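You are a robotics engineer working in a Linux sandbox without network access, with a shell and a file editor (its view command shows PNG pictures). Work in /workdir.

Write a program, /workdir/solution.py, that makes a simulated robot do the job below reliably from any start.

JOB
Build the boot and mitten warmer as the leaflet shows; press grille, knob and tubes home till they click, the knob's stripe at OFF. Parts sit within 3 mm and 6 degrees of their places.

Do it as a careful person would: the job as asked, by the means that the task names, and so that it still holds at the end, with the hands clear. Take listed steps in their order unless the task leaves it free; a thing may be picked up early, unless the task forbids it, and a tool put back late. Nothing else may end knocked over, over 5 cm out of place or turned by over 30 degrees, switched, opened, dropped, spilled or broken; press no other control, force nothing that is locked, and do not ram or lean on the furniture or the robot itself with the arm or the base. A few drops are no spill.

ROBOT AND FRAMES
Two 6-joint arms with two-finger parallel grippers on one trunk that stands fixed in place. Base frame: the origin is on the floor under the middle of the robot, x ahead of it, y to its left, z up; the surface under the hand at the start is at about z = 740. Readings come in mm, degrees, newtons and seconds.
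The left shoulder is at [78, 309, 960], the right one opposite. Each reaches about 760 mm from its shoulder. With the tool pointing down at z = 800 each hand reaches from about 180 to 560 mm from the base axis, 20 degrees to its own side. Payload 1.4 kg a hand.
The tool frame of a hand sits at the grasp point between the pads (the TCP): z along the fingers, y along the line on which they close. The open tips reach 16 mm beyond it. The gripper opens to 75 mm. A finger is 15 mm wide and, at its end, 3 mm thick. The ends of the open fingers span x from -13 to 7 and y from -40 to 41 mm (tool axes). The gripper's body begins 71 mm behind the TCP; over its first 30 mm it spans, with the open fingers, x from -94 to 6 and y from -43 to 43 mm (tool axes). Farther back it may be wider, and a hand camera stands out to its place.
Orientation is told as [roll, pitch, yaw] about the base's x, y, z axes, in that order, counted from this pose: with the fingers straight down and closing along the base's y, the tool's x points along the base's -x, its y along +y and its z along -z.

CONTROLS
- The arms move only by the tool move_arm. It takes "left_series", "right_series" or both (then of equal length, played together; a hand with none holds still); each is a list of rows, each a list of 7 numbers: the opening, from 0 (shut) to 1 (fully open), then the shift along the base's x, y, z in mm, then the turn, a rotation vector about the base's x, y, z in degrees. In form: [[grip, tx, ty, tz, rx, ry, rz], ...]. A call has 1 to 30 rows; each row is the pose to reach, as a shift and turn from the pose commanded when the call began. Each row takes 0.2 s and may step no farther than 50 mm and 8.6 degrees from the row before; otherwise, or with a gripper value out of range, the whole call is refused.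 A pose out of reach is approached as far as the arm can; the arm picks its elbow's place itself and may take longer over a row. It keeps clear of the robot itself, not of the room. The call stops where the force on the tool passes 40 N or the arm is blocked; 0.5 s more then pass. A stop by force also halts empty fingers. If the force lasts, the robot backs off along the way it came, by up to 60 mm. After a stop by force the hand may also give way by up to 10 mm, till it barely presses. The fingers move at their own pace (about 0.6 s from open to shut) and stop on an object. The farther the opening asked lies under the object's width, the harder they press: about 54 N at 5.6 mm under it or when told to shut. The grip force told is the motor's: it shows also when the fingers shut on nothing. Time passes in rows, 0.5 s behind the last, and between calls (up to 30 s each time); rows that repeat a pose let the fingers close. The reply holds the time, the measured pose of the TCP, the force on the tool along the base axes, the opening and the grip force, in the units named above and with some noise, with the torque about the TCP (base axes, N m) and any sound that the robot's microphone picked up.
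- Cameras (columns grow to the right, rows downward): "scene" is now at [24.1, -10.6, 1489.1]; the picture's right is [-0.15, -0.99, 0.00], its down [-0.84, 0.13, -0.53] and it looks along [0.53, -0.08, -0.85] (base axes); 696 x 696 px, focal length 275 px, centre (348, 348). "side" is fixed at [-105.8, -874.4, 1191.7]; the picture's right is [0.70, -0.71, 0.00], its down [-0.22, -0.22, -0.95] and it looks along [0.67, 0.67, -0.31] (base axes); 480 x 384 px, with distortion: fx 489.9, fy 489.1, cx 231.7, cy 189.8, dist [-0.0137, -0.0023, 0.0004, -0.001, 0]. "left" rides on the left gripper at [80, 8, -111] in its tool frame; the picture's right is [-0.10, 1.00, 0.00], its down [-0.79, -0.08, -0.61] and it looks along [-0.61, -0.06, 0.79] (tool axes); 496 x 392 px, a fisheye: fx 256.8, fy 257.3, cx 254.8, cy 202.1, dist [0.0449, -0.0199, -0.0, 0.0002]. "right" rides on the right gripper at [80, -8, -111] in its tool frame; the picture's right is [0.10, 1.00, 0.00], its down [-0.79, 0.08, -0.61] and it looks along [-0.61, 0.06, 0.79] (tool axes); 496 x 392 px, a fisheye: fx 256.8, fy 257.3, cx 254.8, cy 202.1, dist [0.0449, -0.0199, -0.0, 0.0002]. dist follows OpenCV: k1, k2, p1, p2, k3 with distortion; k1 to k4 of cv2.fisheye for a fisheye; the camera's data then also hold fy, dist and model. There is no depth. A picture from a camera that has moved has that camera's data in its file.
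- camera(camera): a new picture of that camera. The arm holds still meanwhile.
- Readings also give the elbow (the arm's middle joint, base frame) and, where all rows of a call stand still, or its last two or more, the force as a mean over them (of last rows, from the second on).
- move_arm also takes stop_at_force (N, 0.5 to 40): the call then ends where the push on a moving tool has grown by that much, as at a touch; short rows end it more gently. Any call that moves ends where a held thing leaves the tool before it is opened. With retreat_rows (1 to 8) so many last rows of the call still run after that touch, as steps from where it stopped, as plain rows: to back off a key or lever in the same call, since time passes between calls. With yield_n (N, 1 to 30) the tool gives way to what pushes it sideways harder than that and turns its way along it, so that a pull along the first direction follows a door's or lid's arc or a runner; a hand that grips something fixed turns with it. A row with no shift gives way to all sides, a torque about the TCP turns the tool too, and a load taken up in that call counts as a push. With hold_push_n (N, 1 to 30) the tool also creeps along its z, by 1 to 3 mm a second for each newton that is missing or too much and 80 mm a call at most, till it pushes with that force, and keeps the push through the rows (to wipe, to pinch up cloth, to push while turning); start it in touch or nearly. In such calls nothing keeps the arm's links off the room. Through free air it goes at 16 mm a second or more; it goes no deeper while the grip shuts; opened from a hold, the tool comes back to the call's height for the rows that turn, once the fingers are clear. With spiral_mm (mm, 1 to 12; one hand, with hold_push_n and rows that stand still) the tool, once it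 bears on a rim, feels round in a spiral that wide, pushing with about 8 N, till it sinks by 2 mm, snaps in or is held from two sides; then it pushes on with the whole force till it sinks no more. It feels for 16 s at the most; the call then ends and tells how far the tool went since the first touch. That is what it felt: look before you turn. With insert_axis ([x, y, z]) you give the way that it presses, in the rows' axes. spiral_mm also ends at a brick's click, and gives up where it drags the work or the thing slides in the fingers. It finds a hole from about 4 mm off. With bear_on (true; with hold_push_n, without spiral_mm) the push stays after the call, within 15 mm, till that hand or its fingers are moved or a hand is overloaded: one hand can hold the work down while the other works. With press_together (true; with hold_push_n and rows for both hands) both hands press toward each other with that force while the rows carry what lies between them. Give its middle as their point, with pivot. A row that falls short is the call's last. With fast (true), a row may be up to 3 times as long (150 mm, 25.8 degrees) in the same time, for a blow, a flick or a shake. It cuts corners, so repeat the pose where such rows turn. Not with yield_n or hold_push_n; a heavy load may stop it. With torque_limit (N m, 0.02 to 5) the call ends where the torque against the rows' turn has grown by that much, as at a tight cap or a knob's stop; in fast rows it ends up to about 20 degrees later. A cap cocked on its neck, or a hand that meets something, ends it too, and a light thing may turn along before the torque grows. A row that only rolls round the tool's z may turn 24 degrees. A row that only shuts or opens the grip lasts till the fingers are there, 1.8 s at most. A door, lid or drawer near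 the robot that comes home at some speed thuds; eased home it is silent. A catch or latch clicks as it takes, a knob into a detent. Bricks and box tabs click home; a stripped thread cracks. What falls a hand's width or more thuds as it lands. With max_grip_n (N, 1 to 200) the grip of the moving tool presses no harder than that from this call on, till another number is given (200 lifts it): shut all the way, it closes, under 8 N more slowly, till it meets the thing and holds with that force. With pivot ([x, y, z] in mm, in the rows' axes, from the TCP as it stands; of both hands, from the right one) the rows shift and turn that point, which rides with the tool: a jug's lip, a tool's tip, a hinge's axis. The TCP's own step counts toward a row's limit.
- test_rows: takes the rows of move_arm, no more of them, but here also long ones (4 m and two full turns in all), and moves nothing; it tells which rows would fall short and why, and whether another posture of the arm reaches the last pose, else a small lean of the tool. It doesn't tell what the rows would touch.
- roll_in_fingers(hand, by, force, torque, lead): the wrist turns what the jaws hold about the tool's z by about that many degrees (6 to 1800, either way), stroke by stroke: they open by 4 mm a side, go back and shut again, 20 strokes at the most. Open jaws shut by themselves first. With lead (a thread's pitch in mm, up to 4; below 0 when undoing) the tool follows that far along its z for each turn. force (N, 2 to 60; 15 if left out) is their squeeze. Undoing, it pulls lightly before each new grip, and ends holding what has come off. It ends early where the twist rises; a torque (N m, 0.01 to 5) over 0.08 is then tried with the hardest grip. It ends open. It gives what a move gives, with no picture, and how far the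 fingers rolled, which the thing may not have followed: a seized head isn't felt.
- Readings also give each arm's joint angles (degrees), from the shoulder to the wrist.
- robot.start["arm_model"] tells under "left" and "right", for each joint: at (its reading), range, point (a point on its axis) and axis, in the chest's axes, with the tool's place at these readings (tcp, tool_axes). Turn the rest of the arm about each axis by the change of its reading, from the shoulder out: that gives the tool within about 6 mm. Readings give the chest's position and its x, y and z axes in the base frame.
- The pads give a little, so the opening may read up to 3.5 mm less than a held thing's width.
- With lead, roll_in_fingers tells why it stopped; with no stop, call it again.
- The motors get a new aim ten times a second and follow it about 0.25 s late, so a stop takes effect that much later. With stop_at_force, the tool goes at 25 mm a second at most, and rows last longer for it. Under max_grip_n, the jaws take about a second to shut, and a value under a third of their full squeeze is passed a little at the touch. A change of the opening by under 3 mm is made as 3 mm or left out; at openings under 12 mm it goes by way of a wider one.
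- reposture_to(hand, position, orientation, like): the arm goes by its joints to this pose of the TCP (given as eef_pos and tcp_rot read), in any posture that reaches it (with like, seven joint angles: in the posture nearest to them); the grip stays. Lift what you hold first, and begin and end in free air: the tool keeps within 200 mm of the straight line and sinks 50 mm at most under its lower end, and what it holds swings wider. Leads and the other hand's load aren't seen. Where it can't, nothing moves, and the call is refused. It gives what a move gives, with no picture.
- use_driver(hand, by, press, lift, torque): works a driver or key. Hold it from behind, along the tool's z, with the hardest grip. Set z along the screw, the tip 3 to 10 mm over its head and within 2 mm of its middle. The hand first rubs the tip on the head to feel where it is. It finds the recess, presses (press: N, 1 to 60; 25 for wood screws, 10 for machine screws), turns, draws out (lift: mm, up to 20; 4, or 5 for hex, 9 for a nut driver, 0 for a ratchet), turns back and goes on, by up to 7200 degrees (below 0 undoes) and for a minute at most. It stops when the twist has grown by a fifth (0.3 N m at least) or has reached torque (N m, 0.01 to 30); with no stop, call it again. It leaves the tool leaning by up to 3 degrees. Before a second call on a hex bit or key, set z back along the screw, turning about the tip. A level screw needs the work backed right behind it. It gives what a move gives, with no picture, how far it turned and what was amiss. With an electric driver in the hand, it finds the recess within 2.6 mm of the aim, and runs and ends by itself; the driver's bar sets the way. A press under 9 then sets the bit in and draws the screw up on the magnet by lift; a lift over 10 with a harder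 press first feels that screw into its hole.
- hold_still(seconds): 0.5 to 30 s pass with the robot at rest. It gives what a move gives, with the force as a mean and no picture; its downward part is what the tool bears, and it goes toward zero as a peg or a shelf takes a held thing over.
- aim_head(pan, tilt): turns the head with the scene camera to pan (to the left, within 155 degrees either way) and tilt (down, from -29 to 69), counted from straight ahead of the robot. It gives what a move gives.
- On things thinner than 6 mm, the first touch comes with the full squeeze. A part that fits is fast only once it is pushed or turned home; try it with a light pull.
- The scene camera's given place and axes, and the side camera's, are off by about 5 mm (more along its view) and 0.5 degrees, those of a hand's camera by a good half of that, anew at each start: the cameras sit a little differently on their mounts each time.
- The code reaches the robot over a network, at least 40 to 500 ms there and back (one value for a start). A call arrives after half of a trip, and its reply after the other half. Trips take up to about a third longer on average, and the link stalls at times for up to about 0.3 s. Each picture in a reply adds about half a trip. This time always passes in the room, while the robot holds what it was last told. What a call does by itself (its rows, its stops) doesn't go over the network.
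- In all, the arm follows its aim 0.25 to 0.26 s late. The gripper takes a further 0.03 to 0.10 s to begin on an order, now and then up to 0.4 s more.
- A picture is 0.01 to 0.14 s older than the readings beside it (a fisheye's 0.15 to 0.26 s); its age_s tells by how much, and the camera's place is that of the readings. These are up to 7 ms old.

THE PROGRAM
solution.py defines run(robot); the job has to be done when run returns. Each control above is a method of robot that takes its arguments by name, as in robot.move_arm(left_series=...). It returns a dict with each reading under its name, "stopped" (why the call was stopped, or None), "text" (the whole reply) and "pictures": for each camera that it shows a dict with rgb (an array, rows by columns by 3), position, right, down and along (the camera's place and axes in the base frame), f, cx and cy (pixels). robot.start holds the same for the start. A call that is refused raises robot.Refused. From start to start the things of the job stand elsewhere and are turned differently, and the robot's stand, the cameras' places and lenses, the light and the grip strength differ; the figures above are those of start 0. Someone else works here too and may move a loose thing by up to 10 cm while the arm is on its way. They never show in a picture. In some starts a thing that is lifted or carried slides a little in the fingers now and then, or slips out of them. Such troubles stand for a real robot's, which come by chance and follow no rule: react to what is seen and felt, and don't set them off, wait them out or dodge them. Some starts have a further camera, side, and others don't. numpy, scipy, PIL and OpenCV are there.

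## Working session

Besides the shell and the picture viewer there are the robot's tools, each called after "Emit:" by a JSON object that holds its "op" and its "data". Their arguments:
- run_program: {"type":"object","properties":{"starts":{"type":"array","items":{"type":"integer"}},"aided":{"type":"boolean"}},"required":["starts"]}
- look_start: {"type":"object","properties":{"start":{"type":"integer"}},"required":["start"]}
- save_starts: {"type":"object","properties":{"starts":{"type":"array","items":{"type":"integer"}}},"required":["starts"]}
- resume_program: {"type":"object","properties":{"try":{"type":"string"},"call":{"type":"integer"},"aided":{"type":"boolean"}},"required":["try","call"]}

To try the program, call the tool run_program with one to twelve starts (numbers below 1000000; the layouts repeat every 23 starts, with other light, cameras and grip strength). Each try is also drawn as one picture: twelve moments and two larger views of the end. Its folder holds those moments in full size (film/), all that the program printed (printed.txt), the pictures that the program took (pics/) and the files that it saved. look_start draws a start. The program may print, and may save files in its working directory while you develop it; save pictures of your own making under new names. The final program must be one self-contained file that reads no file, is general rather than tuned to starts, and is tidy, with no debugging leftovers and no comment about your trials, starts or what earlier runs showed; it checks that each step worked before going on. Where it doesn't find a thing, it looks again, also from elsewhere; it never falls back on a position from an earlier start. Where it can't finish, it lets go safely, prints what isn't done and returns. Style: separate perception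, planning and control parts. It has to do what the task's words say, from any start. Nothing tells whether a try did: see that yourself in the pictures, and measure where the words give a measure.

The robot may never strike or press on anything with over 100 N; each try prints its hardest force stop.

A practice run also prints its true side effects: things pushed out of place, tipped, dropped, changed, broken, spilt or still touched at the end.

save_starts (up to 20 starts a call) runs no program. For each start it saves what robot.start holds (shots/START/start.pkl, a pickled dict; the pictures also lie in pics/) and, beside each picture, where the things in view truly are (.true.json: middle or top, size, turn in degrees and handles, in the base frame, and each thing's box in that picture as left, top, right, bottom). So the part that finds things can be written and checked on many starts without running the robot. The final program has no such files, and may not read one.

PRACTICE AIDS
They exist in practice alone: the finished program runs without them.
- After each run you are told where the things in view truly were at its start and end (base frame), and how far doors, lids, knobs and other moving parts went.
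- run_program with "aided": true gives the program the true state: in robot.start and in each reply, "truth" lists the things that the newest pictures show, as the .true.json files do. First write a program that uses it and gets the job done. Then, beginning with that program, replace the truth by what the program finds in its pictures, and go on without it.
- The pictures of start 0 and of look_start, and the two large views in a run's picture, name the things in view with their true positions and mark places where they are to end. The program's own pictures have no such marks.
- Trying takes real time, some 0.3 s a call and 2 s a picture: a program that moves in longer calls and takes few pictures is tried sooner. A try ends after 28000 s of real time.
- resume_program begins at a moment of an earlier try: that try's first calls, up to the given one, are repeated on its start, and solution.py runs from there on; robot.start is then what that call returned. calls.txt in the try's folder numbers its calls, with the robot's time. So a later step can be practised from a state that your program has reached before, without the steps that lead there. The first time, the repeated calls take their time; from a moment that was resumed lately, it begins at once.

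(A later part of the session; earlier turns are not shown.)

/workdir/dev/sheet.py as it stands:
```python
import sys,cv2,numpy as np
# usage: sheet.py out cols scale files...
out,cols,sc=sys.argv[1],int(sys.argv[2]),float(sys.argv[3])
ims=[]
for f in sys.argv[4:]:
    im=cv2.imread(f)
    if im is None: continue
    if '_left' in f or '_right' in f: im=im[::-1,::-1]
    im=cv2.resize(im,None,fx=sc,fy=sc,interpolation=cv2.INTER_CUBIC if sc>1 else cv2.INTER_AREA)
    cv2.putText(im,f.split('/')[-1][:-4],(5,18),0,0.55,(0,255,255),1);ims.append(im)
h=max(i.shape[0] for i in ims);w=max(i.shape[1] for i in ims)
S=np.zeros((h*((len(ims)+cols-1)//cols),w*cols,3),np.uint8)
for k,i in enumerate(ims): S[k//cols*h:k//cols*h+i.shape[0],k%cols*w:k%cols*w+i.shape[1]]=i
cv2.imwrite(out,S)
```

Emit:
{"op": "run_program", "data": {"starts": [21,4]}}

```text
start 21: the program ran to its end; ended at 109 s after 65 calls; force stops 0; side effects: md fan is still touched; picture: runs/009_start21/film.png
truly, at the start (base frame, mm): blower base middle [468.0, 27.0, 773.0], turned -89.0 degrees; fan impeller middle [366.0, 245.0, 753.0], turned 126.0 degrees; charcoal cartridge middle [408.0, -286.0, 760.0], turned 120.0 degrees; charcoal cartridge middle [368.0, -208.0, 760.0], turned 153.0 degrees; boot nozzle middle [511.0, -431.0, 774.0], turned 22.0 degrees; mitten nozzle middle [458.0, -214.0, 779.0], turned 103.0 degrees; mitten nozzle middle [633.0, -355.0, 779.0], turned 157.0 degrees; boot nozzle middle [411.0, -456.0, 774.0], turned -68.0 degrees; long air tube middle [385.0, 457.0, 756.0], turned -180.0 degrees; short air tube middle [498.0, 268.0, 762.0], turned 48.0 degrees; short air tube middle [627.0, 210.0, 762.0], turned -132.0 degrees; long air tube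 middle [709.0, 363.0, 756.0], turned -17.0 degrees; fan grille middle [366.0, 358.0, 750.0], turned 93.0 degrees; timer knob middle [578.0, -476.0, 749.0], turned 158.0 degrees; nozzle rack middle [550.0, -270.0, 749.0], turned -90.0 degrees; tube board middle [569.0, 341.0, 753.0], turned -93.0 degrees
truly, at the end (base frame, mm): blower base middle [468.0, 27.0, 773.0], turned -89.0 degrees; fan impeller middle [435.0, 124.0, 801.0], turned 120.0 degrees; charcoal cartridge middle [408.0, -286.0, 760.0], turned 120.0 degrees; charcoal cartridge middle [368.0, -208.0, 760.0], turned 153.0 degrees; boot nozzle middle [511.0, -431.0, 774.0], turned 22.0 degrees; mitten nozzle middle [458.0, -214.0, 779.0], turned 103.0 degrees; mitten nozzle middle [633.0, -355.0, 779.0], turned 157.0 degrees; boot nozzle middle [411.0, -456.0, 774.0], turned -68.0 degrees; long air tube middle [385.0, 457.0, 756.0], turned -180.0 degrees; short air tube middle [498.0, 268.0, 762.0], turned 48.0 degrees; short air tube middle [627.0, 210.0, 762.0], turned -132.0 degrees; long air tube middle [709.0, 363.0, 756.0], turned -17.0 degrees; fan grille middle [366.0, 358.0, 750.0], turned 93.0 degrees; timer knob middle [578.0, -476.0, 749.0], turned 158.0 degrees; tube board middle [569.0, 341.0, 753.0], turned -93.0 degrees; leaflet middle [839.0, 178.0, 873.0], turned -103.0 degrees
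4.  -1.7  1. ] w 12.4 lead [ 0.2  0.1 -0.1  0.1  0.4  0.3]
  settled n43 t78 foot [ 0.3 -0.2  4.3] rot [ 0.1 -0.1  0.1] F [ 0.  -0.1  0.4] w 12.4 lead [ 0.   0.3 -0.1  0.1  0.1 -0. ]
   fit Plate sup 0.91 vis 0.60 moved [ 0.   0.5  0.1  0.1 -0.1  0. ]
   fit impeller sup 0.97 vis 0.76 moved [-5.1 -6.5  9.3 -3.6  2.3 -0. ]
  in hand change [ 7.7  1.2 -9.7 -0.2  4.3 -0. ]
  looked n44 t78 foot [-5.4 -8.  13.4] rot [-3.6  2.1  0.1] F [ 0.  -0.1  0.4] w 12.4 lead [ 0.   0.3 -0.1  0.1  0.1 -0. ]
  glided n45 t80 foot [-3.5 -4.8  4.5] rot [-1.3  0.6 -0.2] F [-0.2 -0.3  1.2] w 12.4 lead [-0.1  0.7 -0.5  0.   1.5  0. ]
  settled n50 t85 foot [-2.2 -4.4  4. ] rot [-0.6  0.5 -0.3] F [-3.8 -4.   3.3] w 12.4 lead [-1.4  0.9  0.3 -1.9  4.5 -0.1]
  down -3.0 n51 t86 foot [-3.8 -5.6  3.8] rot [-1.4  0.7 -0.4] F [-0.9 -2.9  5.6] w 12.4 lead [-0.8  1.5  0.6 -1.8  2.4  0.1]
  down -7.0 n52 t88 foot [-3.7 -5.6  3.9] rot [-1.5  0.8 -0.4] F [-2.  -2.   6.5] w 12.4 lead [-0.9  1.8  1.  -2.7  2.5  0.1]
  spiral 2 n53 t89 foot [-4.5 -5.5  4.5] rot [-2.6  1.3 -0.8] F [-3.7  0.7  4.8] w 12.4 lead [-0.3  0.9  0.7 -0.4  2.1  0.2]
  spiral 2 n54 t91 foot [-3.4 -5.5  4.7] rot [-2.5  1.5 -1. ] F [-1.9 -2.1  3.1] w 12.4 lead [-0.4  1.2  0.1 -0.6  2.2  0.2]
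  spiral 3.5 n55 t93 foot [-4.4 -5.6  4.6] rot [-2.8  1.1 -1.1] F [ 6.2 -2.7  5.2] w 12.4 lead [-0.2  0.8  0.8 -0.1  2.3  0.5]
  spiral 3.5 n56 t94 foot [-3.2 -5.6  4.5] rot [-2.6  1.7 -1.1] F [-2.7 -1.7  3.4] w 12.4 lead [-0.4  1.3 -0.1 -0.6  2.4  0.3]
  spiral 5 n57 t96 foot [-4.3 -5.4  4.5] rot [-3.   0.9 -1.1] F [ 1.4 -0.6  3.9] w 12.4 lead [-0.   0.8  0.8  0.2  2.5  0.7]
  spiral 5 n58 t98 foot [-3.1 -5.5  4.6] rot [-2.5  2.1 -1. ] F [-7.8  0.7  1.3] w 12.4 lead [-0.5  1.2  0.1 -1.1  2.4  0.1]
  spiral 6.5 n59 t100 foot [-5.  -6.2  4.6] rot [-3.4  0.8 -0.9] F [ 2.  -1.2  4.2] w 12.4 lead [0.1 0.7 0.9 0.3 2.8 0.6]
  spiral 6.5 n60 t101 foot [-2.6 -4.9  4.7] rot [-2.1  2.3 -1.2] F [-2.2 -2.4  3.1] w 12.4 lead [-0.6  1.2  0.2 -1.4  2.2  0.2]
  spiral 8 n61 t103 foot [-5.2 -6.3  4.8] rot [-3.4  0.6 -0.8] F [ 7.1 -1.8  3.3] w 12.4 lead [0.  0.7 1.  0.4 2.7 0.5]
  spiral 8 n62 t105 foot [-2.1 -4.3  4.6] rot [-1.7  2.4 -1.1] F [-3.5 -0.8  3.3] w 12.4 lead [-0.7  1.2  0.2 -1.6  1.8  0.1]
  spiral 10 n63 t106 foot [-5.6 -6.4  4.7] rot [-3.7  0.3 -0.9] F [ 9.2 -3.6  2. ] w 12.4 lead [0.4 0.7 0.9 0.8 2.8 0.7]
  spiral 10 n64 t108 foot [-2.5 -4.7  4.5] rot [-1.9  2.7 -1.2] F [-4.6 -1.3  2.8] w 12.4 lead [-0.8  1.4 -0.2 -1.6  2.1  0.1]
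NOT IN

start 4: the program ran to its end; ended at 122 s after 62 calls; force stops 0; side effects: md fan is still touched; picture: runs/009_start4/film.png
truly, at the start (base frame, mm): blower base middle [462.0, 6.0, 773.0], turned -180.0 degrees; fan impeller middle [487.0, 168.0, 753.0], turned 16.0 degrees; charcoal cartridge middle [390.0, -241.0, 760.0], turned 68.0 degrees; charcoal cartridge middle [376.0, -386.0, 760.0], turned 98.0 degrees; boot nozzle middle [506.0, -213.0, 780.0], turned 27.0 degrees; mitten nozzle middle [276.0, -208.0, 779.0], turned -160.0 degrees; mitten nozzle middle [531.0, -135.0, 779.0], turned 103.0 degrees; boot nozzle middle [334.0, -137.0, 774.0], turned 4.0 degrees; long air tube middle [480.0, 506.0, 756.0], turned -19.0 degrees; short air tube middle [569.0, 303.0, 762.0], turned 25.0 degrees; short air tube middle [420.0, 318.0, 756.0], turned 135.0 degrees; long air tube middle [506.0, 412.0, 768.0], turned 96.0 degrees; fan grille middle [329.0, 333.0, 750.0], turned 178.0 degrees; timer knob middle [378.0, -438.0, 749.0], turned 88.0 degrees; tube board middle [519.0, 352.0, 753.0], turned -108.0 degrees; nozzle rack middle [503.0, -312.0, 749.0], turned -92.0 degrees
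truly, at the end (base frame, mm): blower base middle [462.0, 6.0, 773.0], turned -180.0 degrees; fan impeller middle [576.0, 28.0, 808.0], turned -1.0 degrees; charcoal cartridge middle [390.0, -241.0, 760.0], turned 68.0 degrees; charcoal cartridge middle [376.0, -386.0, 760.0], turned 98.0 degrees; boot nozzle middle [506.0, -213.0, 780.0], turned 27.0 degrees; mitten nozzle middle [276.0, -208.0, 779.0], turned -160.0 degrees; mitten nozzle middle [531.0, -135.0, 779.0], turned 103.0 degrees; boot nozzle middle [334.0, -137.0, 774.0], turned 4.0 degrees; long air tube middle [480.0, 506.0, 756.0], turned -19.0 degrees; short air tube middle [569.0, 303.0, 762.0], turned 25.0 degrees; short air tube middle [420.0, 318.0, 756.0], turned 135.0 degrees; long air tube middle [506.0, 412.0, 768.0], turned 96.0 degrees; fan grille middle [329.0, 333.0, 750.0], turned 178.0 degrees; timer knob middle [378.0, -438.0, 749.0], turned 88.0 degrees; leaflet middle [790.0, -102.0, 873.0], turned -96.0 degrees; tube board middle [519.0, 352.0, 753.0], turned -108.0 degrees
.   0.5 -0.8  0.8 -0.4 -0.2]
  settled n40 t87 foot [-0.4 -0.3  5. ] rot [ 0.   0.1 -0.1] F [-8.2  4.6 -1.9] w 12.2 lead [ 0.  -0.3  0.4 -0.5  0.   0.1]
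   fit Plate sup 0.95 vis 0.58 moved [ 0.1  0.   0.3 -0.  -0.1  0.1]
   fit impeller sup 0.71 vis 0.75 moved [-11.    8.1   6.7  -0.1  -0.2  -0. ]
  in hand change [  9.8   1.5 -11.6   0.   -0.3   0. ]
  looked n41 t87 foot [-11.5   7.7  11.3] rot [-0.1 -0.1 -0.2] F [-8.2  4.6 -1.9] w 12.2 lead [ 0.  -0.3  0.4 -0.5  0.   0.1]
  glided n42 t89 foot [ 2.1 -0.2  8.4] rot [-0.5 -1.   0.1] F [-12.7   7.1   0.8] w 12.2 lead [-0.1  1.6 -2.3  1.4  0.1  0.1]
  settled n47 t95 foot [ 2.3 -1.1  7.1] rot [-0.4 -0.6 -0. ] F [-9.8  5.4  2.9] w 12.2 lead [ 0.2  2.3  0.5  1.3 -0.1 -0. ]
  down -3.0 n48 t97 foot [ 2.8 -1.2  7.4] rot [-0.4 -0.9  0.1] F [ 3.6 -1.   5.8] w 12.2 lead [ 0.2  1.4  1.5  0.2 -0.2 -0. ]
  down -7.0 n49 t98 foot [ 2.8 -1.3  7. ] rot [-0.4 -0.9  0.1] F [0.5 0.9 5.6] w 12.2 lead [ 0.2  1.4  2.3 -0.7 -0.2 -0. ]
  spiral 2 n50 t100 foot [ 2.4 -1.2  7.1] rot [-0.9 -1.7  0. ] F [ 0.3 -0.4  3.8] w 12.2 lead [ 0.2  1.4  0.6  2.1 -0.1  0.2]
  spiral 2 n51 t102 foot [ 3.4 -1.4  7.8] rot [-0.6 -1.4  0.1] F [-2.6  1.8  2.5] w 12.2 lead [-0.   1.8 -0.   1.8 -0.2  0. ]
  spiral 3.5 n52 t104 foot [ 1.5 -0.7  7.7] rot [-0.8 -1.6  0.1] F [ 4.1 -1.9  2.6] w 12.2 lead [ 0.1  1.   1.5  1.6 -0.1  0.2]
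  spiral 3.5 n53 t105 foot [ 2.7 -1.1  8.9] rot [-0.2 -0.6  0.3] F [ 5.1 -1.7  4.9] w 12.2 lead [-0.1  0.4  3.1 -0.9 -0.3 -0.2]
  spiral 5 n54 t107 foot [ 1.1 -0.8  7.9] rot [-1.  -1.9  0.2] F [12.4 -6.2  2.3] w 12.2 lead [ 0.2  1.2  1.2  2.1 -0.1  0.1]
  spiral 5 n55 t109 foot [ 1.8 -0.3  8.3] rot [-0.2 -0.5  0.3] F [-11.2   5.4   3.9] w 12.2 lead [ 0.   1.9  0.   0.7 -0.3 -0.3]
  spiral 6.5 n56 t111 foot [ 0.  -0.7  7. ] rot [-1.1 -1.8 -0.1] F [-0.3  1.6  3.1] w 12.2 lead [0.2 1.  1.3 2.1 0.2 0.5]
  spiral 6.5 n57 t113 foot [ 4.2 -1.3  8.3] rot [ 0.  -0.3  0.2] F [-3.6  2.2  3.2] w 12.2 lead [-0.2 -0.6  5.1 -2.1 -0.4 -0.3]
  spiral 8 n58 t115 foot [-0.1 -1.4  7.8] rot [-1.4 -2.1  0. ] F [13.4 -6.8  2.7] w 12.2 lead [0.2 1.1 1.1 2.4 0.2 0.3]
  spiral 8 n59 t117 foot [ 4.  -1.6  8.8] rot [-0.1 -0.4  0.1] F [ 4.  -3.1  2.1] w 12.2 lead [-0.2  1.7  0.6  0.3 -0.4 -0.3]
  spiral 10 n60 t118 foot [-2.5  0.4  7.2] rot [-1.3 -2.2  0.2] F [-0.7  0.8  3.1] w 12.2 lead [ 0.4  1.7 -0.   3.1  0.1  0.3]
  spiral 10 n61 t120 foot [ 5.  -3.2  7.8] rot [-0.4 -0.   0. ] F [-3.6  1.2  4.5] w 12.2 lead [-0.2  0.   3.7 -1.4  0.  -0.4]
NOT IN
```

```bash
cd /workdir; head -c 7500 runs/009_start21/printed.txt; ls runs/009_start21; tail -3 runs/009_start21/calls.txt; python dev/sheet.py view/a.png 2 1 runs/009_start21/v*_pick.jpg runs/009_start21/v*_held.jpg runs/009_start4/v*_held.jpg
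```

```text
   fit Plate sup 1.00 vis 1.00 moved [ 4.4 -1.6  0.   0.  -0.   0.4]
   fit Plate sup 1.00 vis 1.00 moved [-0.3 -0.1  0.4  0.3  0.   0.2]
   fit Tent sup 0.77 vis 1.00 moved [-4.3 -0.6  2.6 -0.  -0.7 -0.8]
   fit impeller sup 0.84 vis 1.00 moved [-0.  -1.1  0.   0.  -0.   0. ]
   fit knob sup 0.66 vis 1.00 moved [-3.5  1.6 -0.1  0.   0.  -0. ]
   fit mitten nozzle sup 0.99 vis 1.00 moved [-1.8  1.3 -0.  -0.  -0.1 -0. ]
   fit mitten nozzle sup 0.98 vis 1.00 moved [-2.   0.2 -0.  -0.1 -0.2 -0. ]
   fit boot nozzle sup 0.86 vis 1.00 moved [-1.1 -0.8 -0.1 -0.1 -0.1  0. ]
   fit boot nozzle sup 0.87 vis 1.00 moved [ 1.1 -1.5 -0.  -0.1 -0.1  0. ]
   fit grille sup 0.93 vis 1.00 moved [ 0.5  0.7 -0.  -0.   0.   0. ]
   fit short tube sup 0.89 vis 1.00 moved [ 0.8  0.1 -0.8 -0.2 -0.3 -2.2]
   fit short tube sup 0.89 vis 1.00 moved [-2.8 -1.2 -0.6 -0.  -0.   3.7]
   fit long tube sup 0.99 vis 1.00 moved [-0.8 -0.7 -0.5 -1.2  0.3 -3.8]
   fit long tube sup 0.98 vis 0.91 moved [ 1.5  0.4 -0.2 -0.9  0.  -0.5]
   fit cartridge sup 0.99 vis 1.00 moved [ 0.6 -0.5 -0.1 -0.1 -0.1 -0. ]
   fit cartridge sup 0.99 vis 1.00 moved [ 0.1 -0.9 -0.1 -0.1 -0.1  0. ]
   fit Block sup 0.87 vis 0.94 moved [-5.7  3.7 -0.2  0.   0.  -0.3]
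   fit Block sup 0.49 vis 0.87 moved [ 1.4  3.3 -0.1 -0.   0.   1.7]
white [464.4  22.4 792. ] lean 0.0 hd -90
white [815.7 175.4 872.3] lean 29.9 hd -13
pine [ 542.3 -276.3  757.8] lean 0.0 hd 90
pine [573.4 339.3 751.9] lean 0.0 hd 87
impeller [362.5 241.4 753. ] lean 0.0 hd -0
grille [363.  355.7 750.5] lean 0.0 hd -0
knob [ 566.5 -480.9  749.4] lean 0.0 hd -104
cartridge [ 360.6 -213.   759.9] lean 0.2 hd 0
cartridge [ 400.1 -290.9  759.9] lean 0.2 hd 0
short tube [496.8 264.1 759.2] lean 90.4 hd -39
short tube [625.2 206.8 759.4] lean 90.0 hd -59
mitten nozzle [ 623.2 -361.2  779. ] lean 0.1 hd 0
mitten nozzle [ 450.5 -219.8  779. ] lean 0.2 hd 0
long tube [703.2 355.3 759.5] lean 91.3 hd -107
long tube [381.5 452.4 759.8] lean 90.9 hd -90
boot nozzle [ 401.4 -460.8  773.9] lean 0.1 hd 0
boot nozzle [ 501.1 -436.5  774. ] lean 0.1 hd 0
   fit Fingers sup 0.98 vis 1.00 moved [ 2.5 -3.2 -3.4 -0.1  0.1 -0.1]
   fit Plate sup 0.99 vis 0.98 moved [ 3.4  0.6 -2.9 -2.4 -0.1 -1.1]
   fit Fingers sup 0.75 vis 1.00 moved [-0.1 -0.2 -0.1 -0.   0.1 -0. ]
   fit Plate sup 0.99 vis 1.00 moved [-0.8 -3.2 -0.4  1.  -1.6 -0.5]
   fit Fingers sup 0.98 vis 1.00 moved [ 0.1  0.  -0.1  0.2  0.1  0. ]
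   fit Plate sup 0.99 vis 0.97 moved [ 3.3 -1.6  0.6  0.1 -0.1 -0. ]
   fit Plate sup 0.99 vis 0.88 moved [-2.2 -2.6 -1.9 -0.5  0.4 -0.2]
   fit Plate sup 0.91 vis 0.81 moved [ 0.2  0.8 -0.3  0.1 -0.1 -0.1]
mount [-9.1 -1.1 -1.4  0.3  0.  -0.2]
offset [ 0.5 -0.7 -0.5 -2.2  0.4 -0.7]
sag [0.  0.  0.  0.1 0.  0. ]
play [ 0.   0.  -0.  -0.1  0.  -0. ]
tool [ 1.4 -0.3 -1.6 -0.1 -0.   0. ]
camera [ 0.2  0.4 -5.3 -0.   0.2  0.1]
wander [-0.1 -0.  -0.1  0.  -0.  -0.1]
   fit Fingers sup 0.99 vis 1.00 moved [ 3.8  0.4 -4.3 -0.1  0.3 -0.2]
   fit Plate sup 0.99 vis 0.96 moved [ 1.3  4.1 -3.  -0.5  0.6  0.1]
   fit Fingers sup 0.84 vis 1.00 moved [-0.1  0.3 -0.2 -0.1  0.   0.1]
   fit Plate sup 0.98 vis 1.00 moved [ 0.1  3.6 -0.6  0.2 -1.  -0.3]
   fit Fingers sup 1.00 vis 1.00 moved [-0.1  0.1 -0.1  0.1  0.  -0.2]
   fit Plate sup 0.98 vis 0.92 moved [ 1.6  2.5  3.4  0.3 -0.3 -0. ]
   fit Plate sup 0.98 vis 0.97 moved [0.3 1.6 0.2 0.4 0.2 0.1]
   fit Plate sup 0.92 vis 0.86 moved [ 0.3  0.1  0.9  0.2 -0.1  0.1]
mount [-3.4 -0.5 -1.5 -0.2 -1.  -0.3]
offset [-0.3  0.6  0.1  0.3 -0.5 -1.3]
sag [ 0.  -0.  -0.   0.1  0.   0. ]
play [ 0. -0.  0.  0.  0.  0.]
tool [ 1.4 -0.3 -1.5  0.1 -0.2 -0. ]
camera [ 2.1  1.3 -5.  -0.2  0.1 -0.2]
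wander [-0.1  0.1  0.1 -0.   0.1  0. ]
== n24 t52 real 64 impeller left cost 3.2 lean 0.031231489516386546 0.0 pinch [ 0.  0. 10.] (-95.8, -34.15)
   fit Plate sup 1.00 vis 0.21 moved [ 1.5 -1.9  0.7  0.3  0.1 -0. ]
   fit impeller sup 0.82 vis 1.00 moved [ 1.4 -0.  -0.9 -0.1  0.1  0. ]
  width 12.4 part [363.9 241.4 752.1] lean 0.1 hd 68
   fit Plate sup 0.92 vis 0.61 moved [-1.4 -0.9 -0.5  0.4  0.  -0.1]
   fit impeller sup 0.88 vis 0.74 moved [-0.3 -0.1  0.8 -2.2  1.3  0. ]
  in hand change [ 0.2  0.2 -0.8 -0.   2.6 -0. ]
  looked n38 t73 foot [ 1.4  1.5 12.3] rot [-2.3  1.1  0.4] F [-9.2  4.5 -0.3] w 12.4 lead [-0.   0.1 -0.3  0.3 -0.2 -0.1]
  glided n39 t75 foot [-0.9  0.2  5.1] rot [-0.5  0.4 -0.2] F [ 4.  -1.7  1. ] w 12.4 lead [ 0.2  0.1 -0.1  0.1  0.4  0.3]
  settled n43 t78 foot [ 0.3 -0.2  4.3] rot [ 0.1 -0.1  0.1] F [ 0.  -0.1  0.4] w 12.4 lead [ 0.   0.3 -0.1  0.1  0.1 -0. ]
   fit Plate sup 0.91 vis 0.60 moved [ 0.   0.5  0.1  0.1 -0.1  0. ]
   fit impeller sup 0.97 vis 0.76 moved [-5.1 -6.5  9.3 -3.6  2.3 -0. ]
  in hand change [ 7.7  1.2 -9.7 -0.2  4.3 -0. ]
  looked n44 t78 foot [-5.4 -8.  13.4] rot [-3.6  2.1  0.1] F [ 0.  -0.1  0.4] w 12.4 lead [ 0.   0.3 -0.1  0.1  0.1 -0. ]
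  glided n45 t80 foot [-3.5 -4.8  4.5] rot [-1.3  0.6 -0.2] F [-0.2 -0.3  1.2] w 12.4 lead [-0.1  0.7 -0.5  0.   1.5  0. ]
  settled n50 t85 foot [-2.2 -4.4  4. ] rot [-0.6  0.5 -0.3] F [-3.8 -4.   3.3] w 12.4 lead [-1.4  0.9  0.3 -1.9  4.5 -0.1]
  down -3.0 n51 t86 foot [-3.8 -5.6  3.8] rot [-1.4  0.7 -0.4] F [-0.9 -2.9  5.6] w 12.4 lead [-0.8  1.5  0.6 -1.8  2.4  0.1]
  down -7.0 n52 t88 foot [-3.7 -5.6  3.9] rot [-1.5  0.8 -0.4] F [-2.  -2.   6.5] w 12.4 lead [-0.9  1.8  1.  -2.7  2.5  0.1]
  spiral 2 n53 t89 foot [-4.5 -5.5  4.5] rot [-2.6  1.3 -0.8] F [-3.7  0.7  4.8] w 12.4 lead [-0.3  0.9  0.7 -0.4  2.1  0.2]
  spiral 2 n54 t91 foot [-3.4 -5.5  4.7] rot [-2.5  1.5 -1. ] F [-1.9 -2.1  3.1] w 12.4 lead [-0.4  1.2  0.1 -0.6  2.2  0.2]
  spiral 3.5 n55 t93 foot [-4.4 -5.6  4.6] rot [-2.8  1.1 -1.1] F [ 6.2 -2.7  5.2] w 12.4 lead [-0.2  0.8  0.8 -0.1  2.3  0.5]
  spiral 3.5 n56 t94 foot [-3.2 -5.6  4.5] rot [-2.6  1.7 -1.1] F [-2.7 -1.7  3.4] w 12.4 lead [-0.4  1.3 -0.1 -0.6  2.4  0.3]
  spiral 5 n57 t96 foot [-4.3 -5.4  4.5] rot [-3.   0.9 -1.1] F [ 1.4 -0.6  3.9] w 12.4 lead [-0.   0.8  0.8  0.2  2.5  0.7]
  spiral 5 n58 t98 foot [-3.1 -5.5  4.6] rot [-2.5  2.1 -1. ] F [-7.8  0.7  1.3] w 12.4 lead [-0.5  1.2  0.1 -1.1  2.4  0.1]
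  spiral 6.5 n59 t100 foot [-5.  -6.2  4.6] rot [-3.4  0.8 -0.9] F [ 2.  -1.2  4.2] w 12.4 lead [0.1 0.7 0.9 0.3 2.8 0.6]
  spiral 6.5 n60 t101 foot [-2.6 -4.9  4.7] rot [-2.1  2.3 -1.2] F [-2.2 -2.4  3.1] w 12.4 lead [-0.6  1.2  0.2 -1.4  2.2  0.2]
  spiral 8 n61 t103 foot [-5.2 -6.3  4.8] rot [-3.4  0.6 -0.8] F [ 7.1 -1.8  3.3] w 12.4 lead [0.  0.7 1.  0.4 2.7 0.5]
  spiral 8 n62 t105 foot [-2.1 -4.3  4.6] rot [-1.7  2.4 -1.1] F [-3.5 -0.8  3.3] w 12.4 lead [-0.7  1.2  0.2 -1.6  1.8  0.1]
  spiral 10 n63 t106 foot [-5.6 -6.4  4.7] rot [-3.7  0.3 -0.9] F [ 9.2 -3.6  2. ] w 12.4 lead [0.4 0.7 0.9 0.8 2.8 0.7]
  spiral 10 n64 t108 foot [-2.5 -4.7  4.5] rot [-1.9  2.7 -1.2] F [-4.6 -1.3  2.8] w 12.4 lead [-0.8  1.4 -0.2 -1.6  2.1  0.1]
NOT IN
calls.pkl
calls.txt
film
film.png
pics
printed.txt
solution.py
state24.pkl
v003_0_survey.jpg
v013_0_cal.jpg
v013_1_cal.jpg
v013_2_cal.jpg
v013_3_cal.jpg
v013_4_cal.jpg
v024_0_cal.jpg
v024_1_cal.jpg
v024_2_cal.jpg
v024_3_cal.jpg
v024_4_cal.jpg
v036_0_pick.jpg
v038_0_held.jpg
v044_0_held.jpg
63 106.3 s move_arm
64 108.0 s move_arm
65 109.1 s move_arm
```

View /workdir/view/a.png

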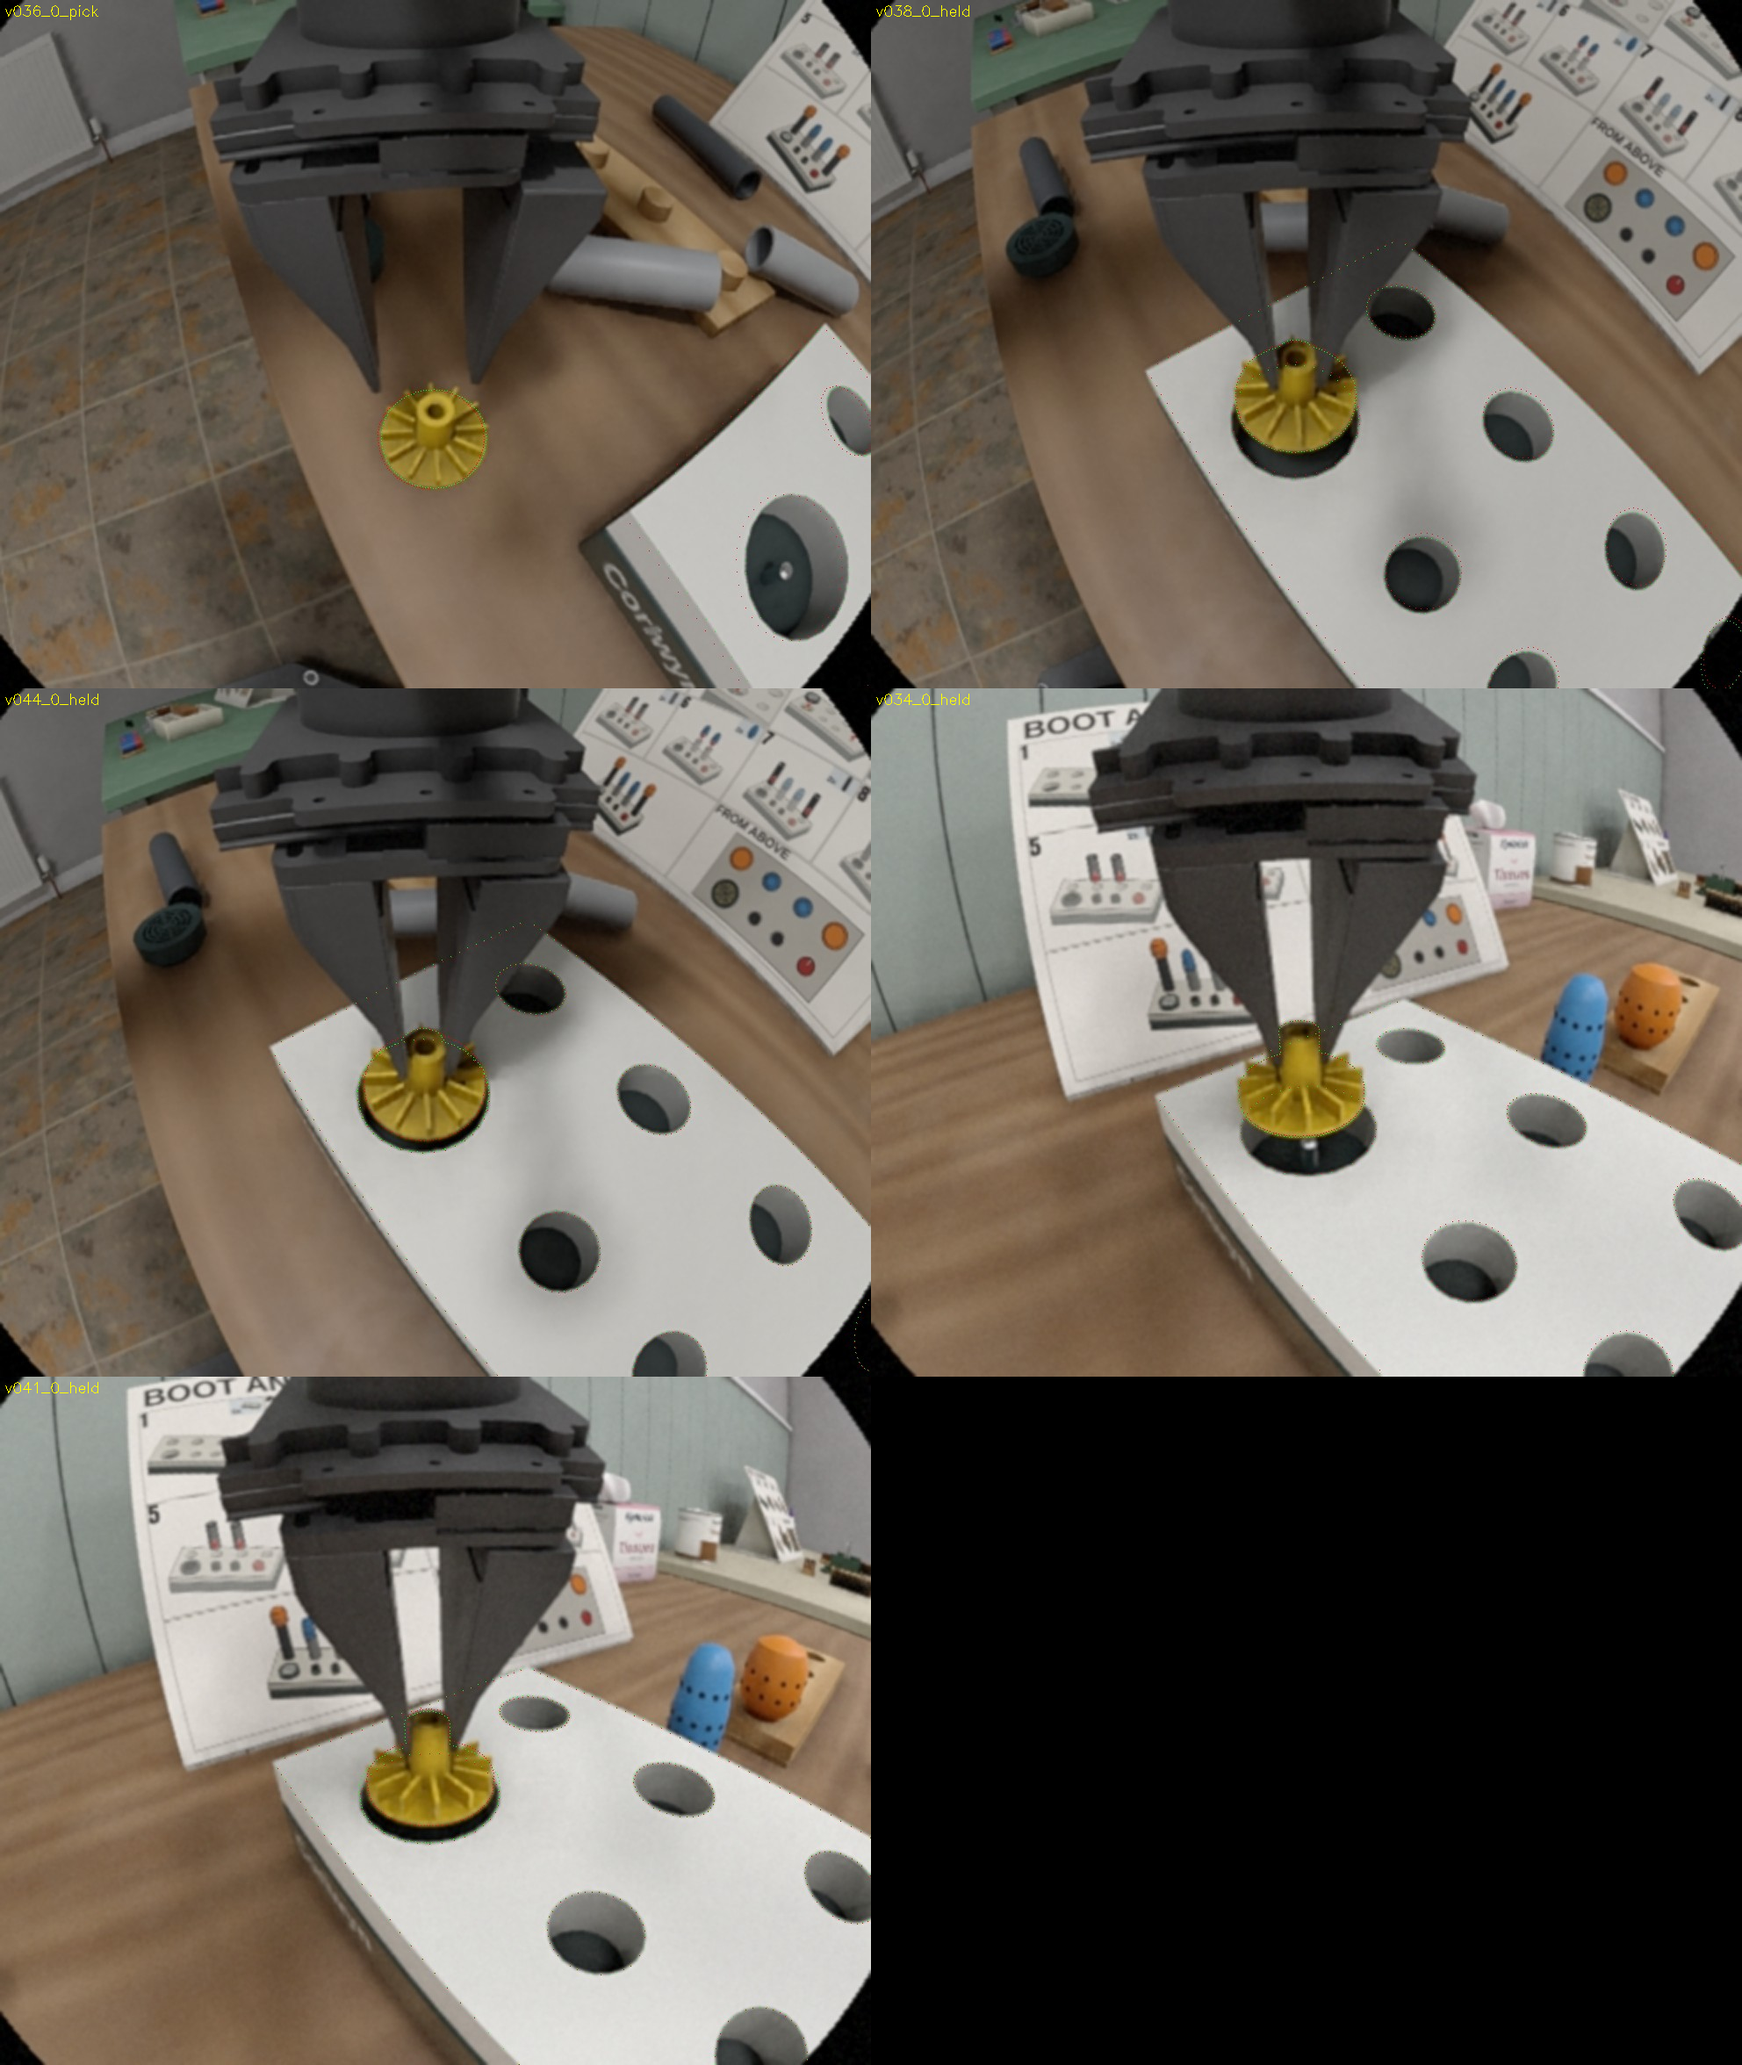

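```bash
cd /workdir; ls; wc -l src/* dev/*.py; cat build.py
```

```text
build.py
cal.pkl
cal2.pkl
dev
montage.py
pics
runs
shots
solution.py
src
start0
t1.py
t10.py
t11.py
t12.py
t2.py
t3.py
t4.py
t5.py
t6.py
t7.py
t8.py
t9.py
view
   195 src/a_geometry.py
   151 src/b_robot.py
   274 src/c_kit.py
   115 src/d_calibration.py
   237 src/e_vision.py
   280 src/f_perception.py
   253 src/g_planning.py
   103 src/h_control.py
    83 src/i_job.py
    45 dev/basefit.py
  1691 dev/core.py
    10 dev/crop.py
    17 dev/errmodel.py
    90 dev/exp1.py
    51 dev/harness.py
    73 dev/kin.py
    14 dev/sheet.py
    38 dev/util.py
    29 dev/vis.py
  3749 total
import glob,sys
src=''.join(open(f).read() for f in sorted(glob.glob('/workdir/src/[a-z]_*.py')))
open('/workdir/dev/core.py','w').write(src)
if len(sys.argv)>1:
    extra='' if sys.argv[1]=='final' else ''.join(open(f).read() for f in ['/workdir/dev/harness.py']+sys.argv[1:])
    open('/workdir/solution.py','w').write(src+extra)
```

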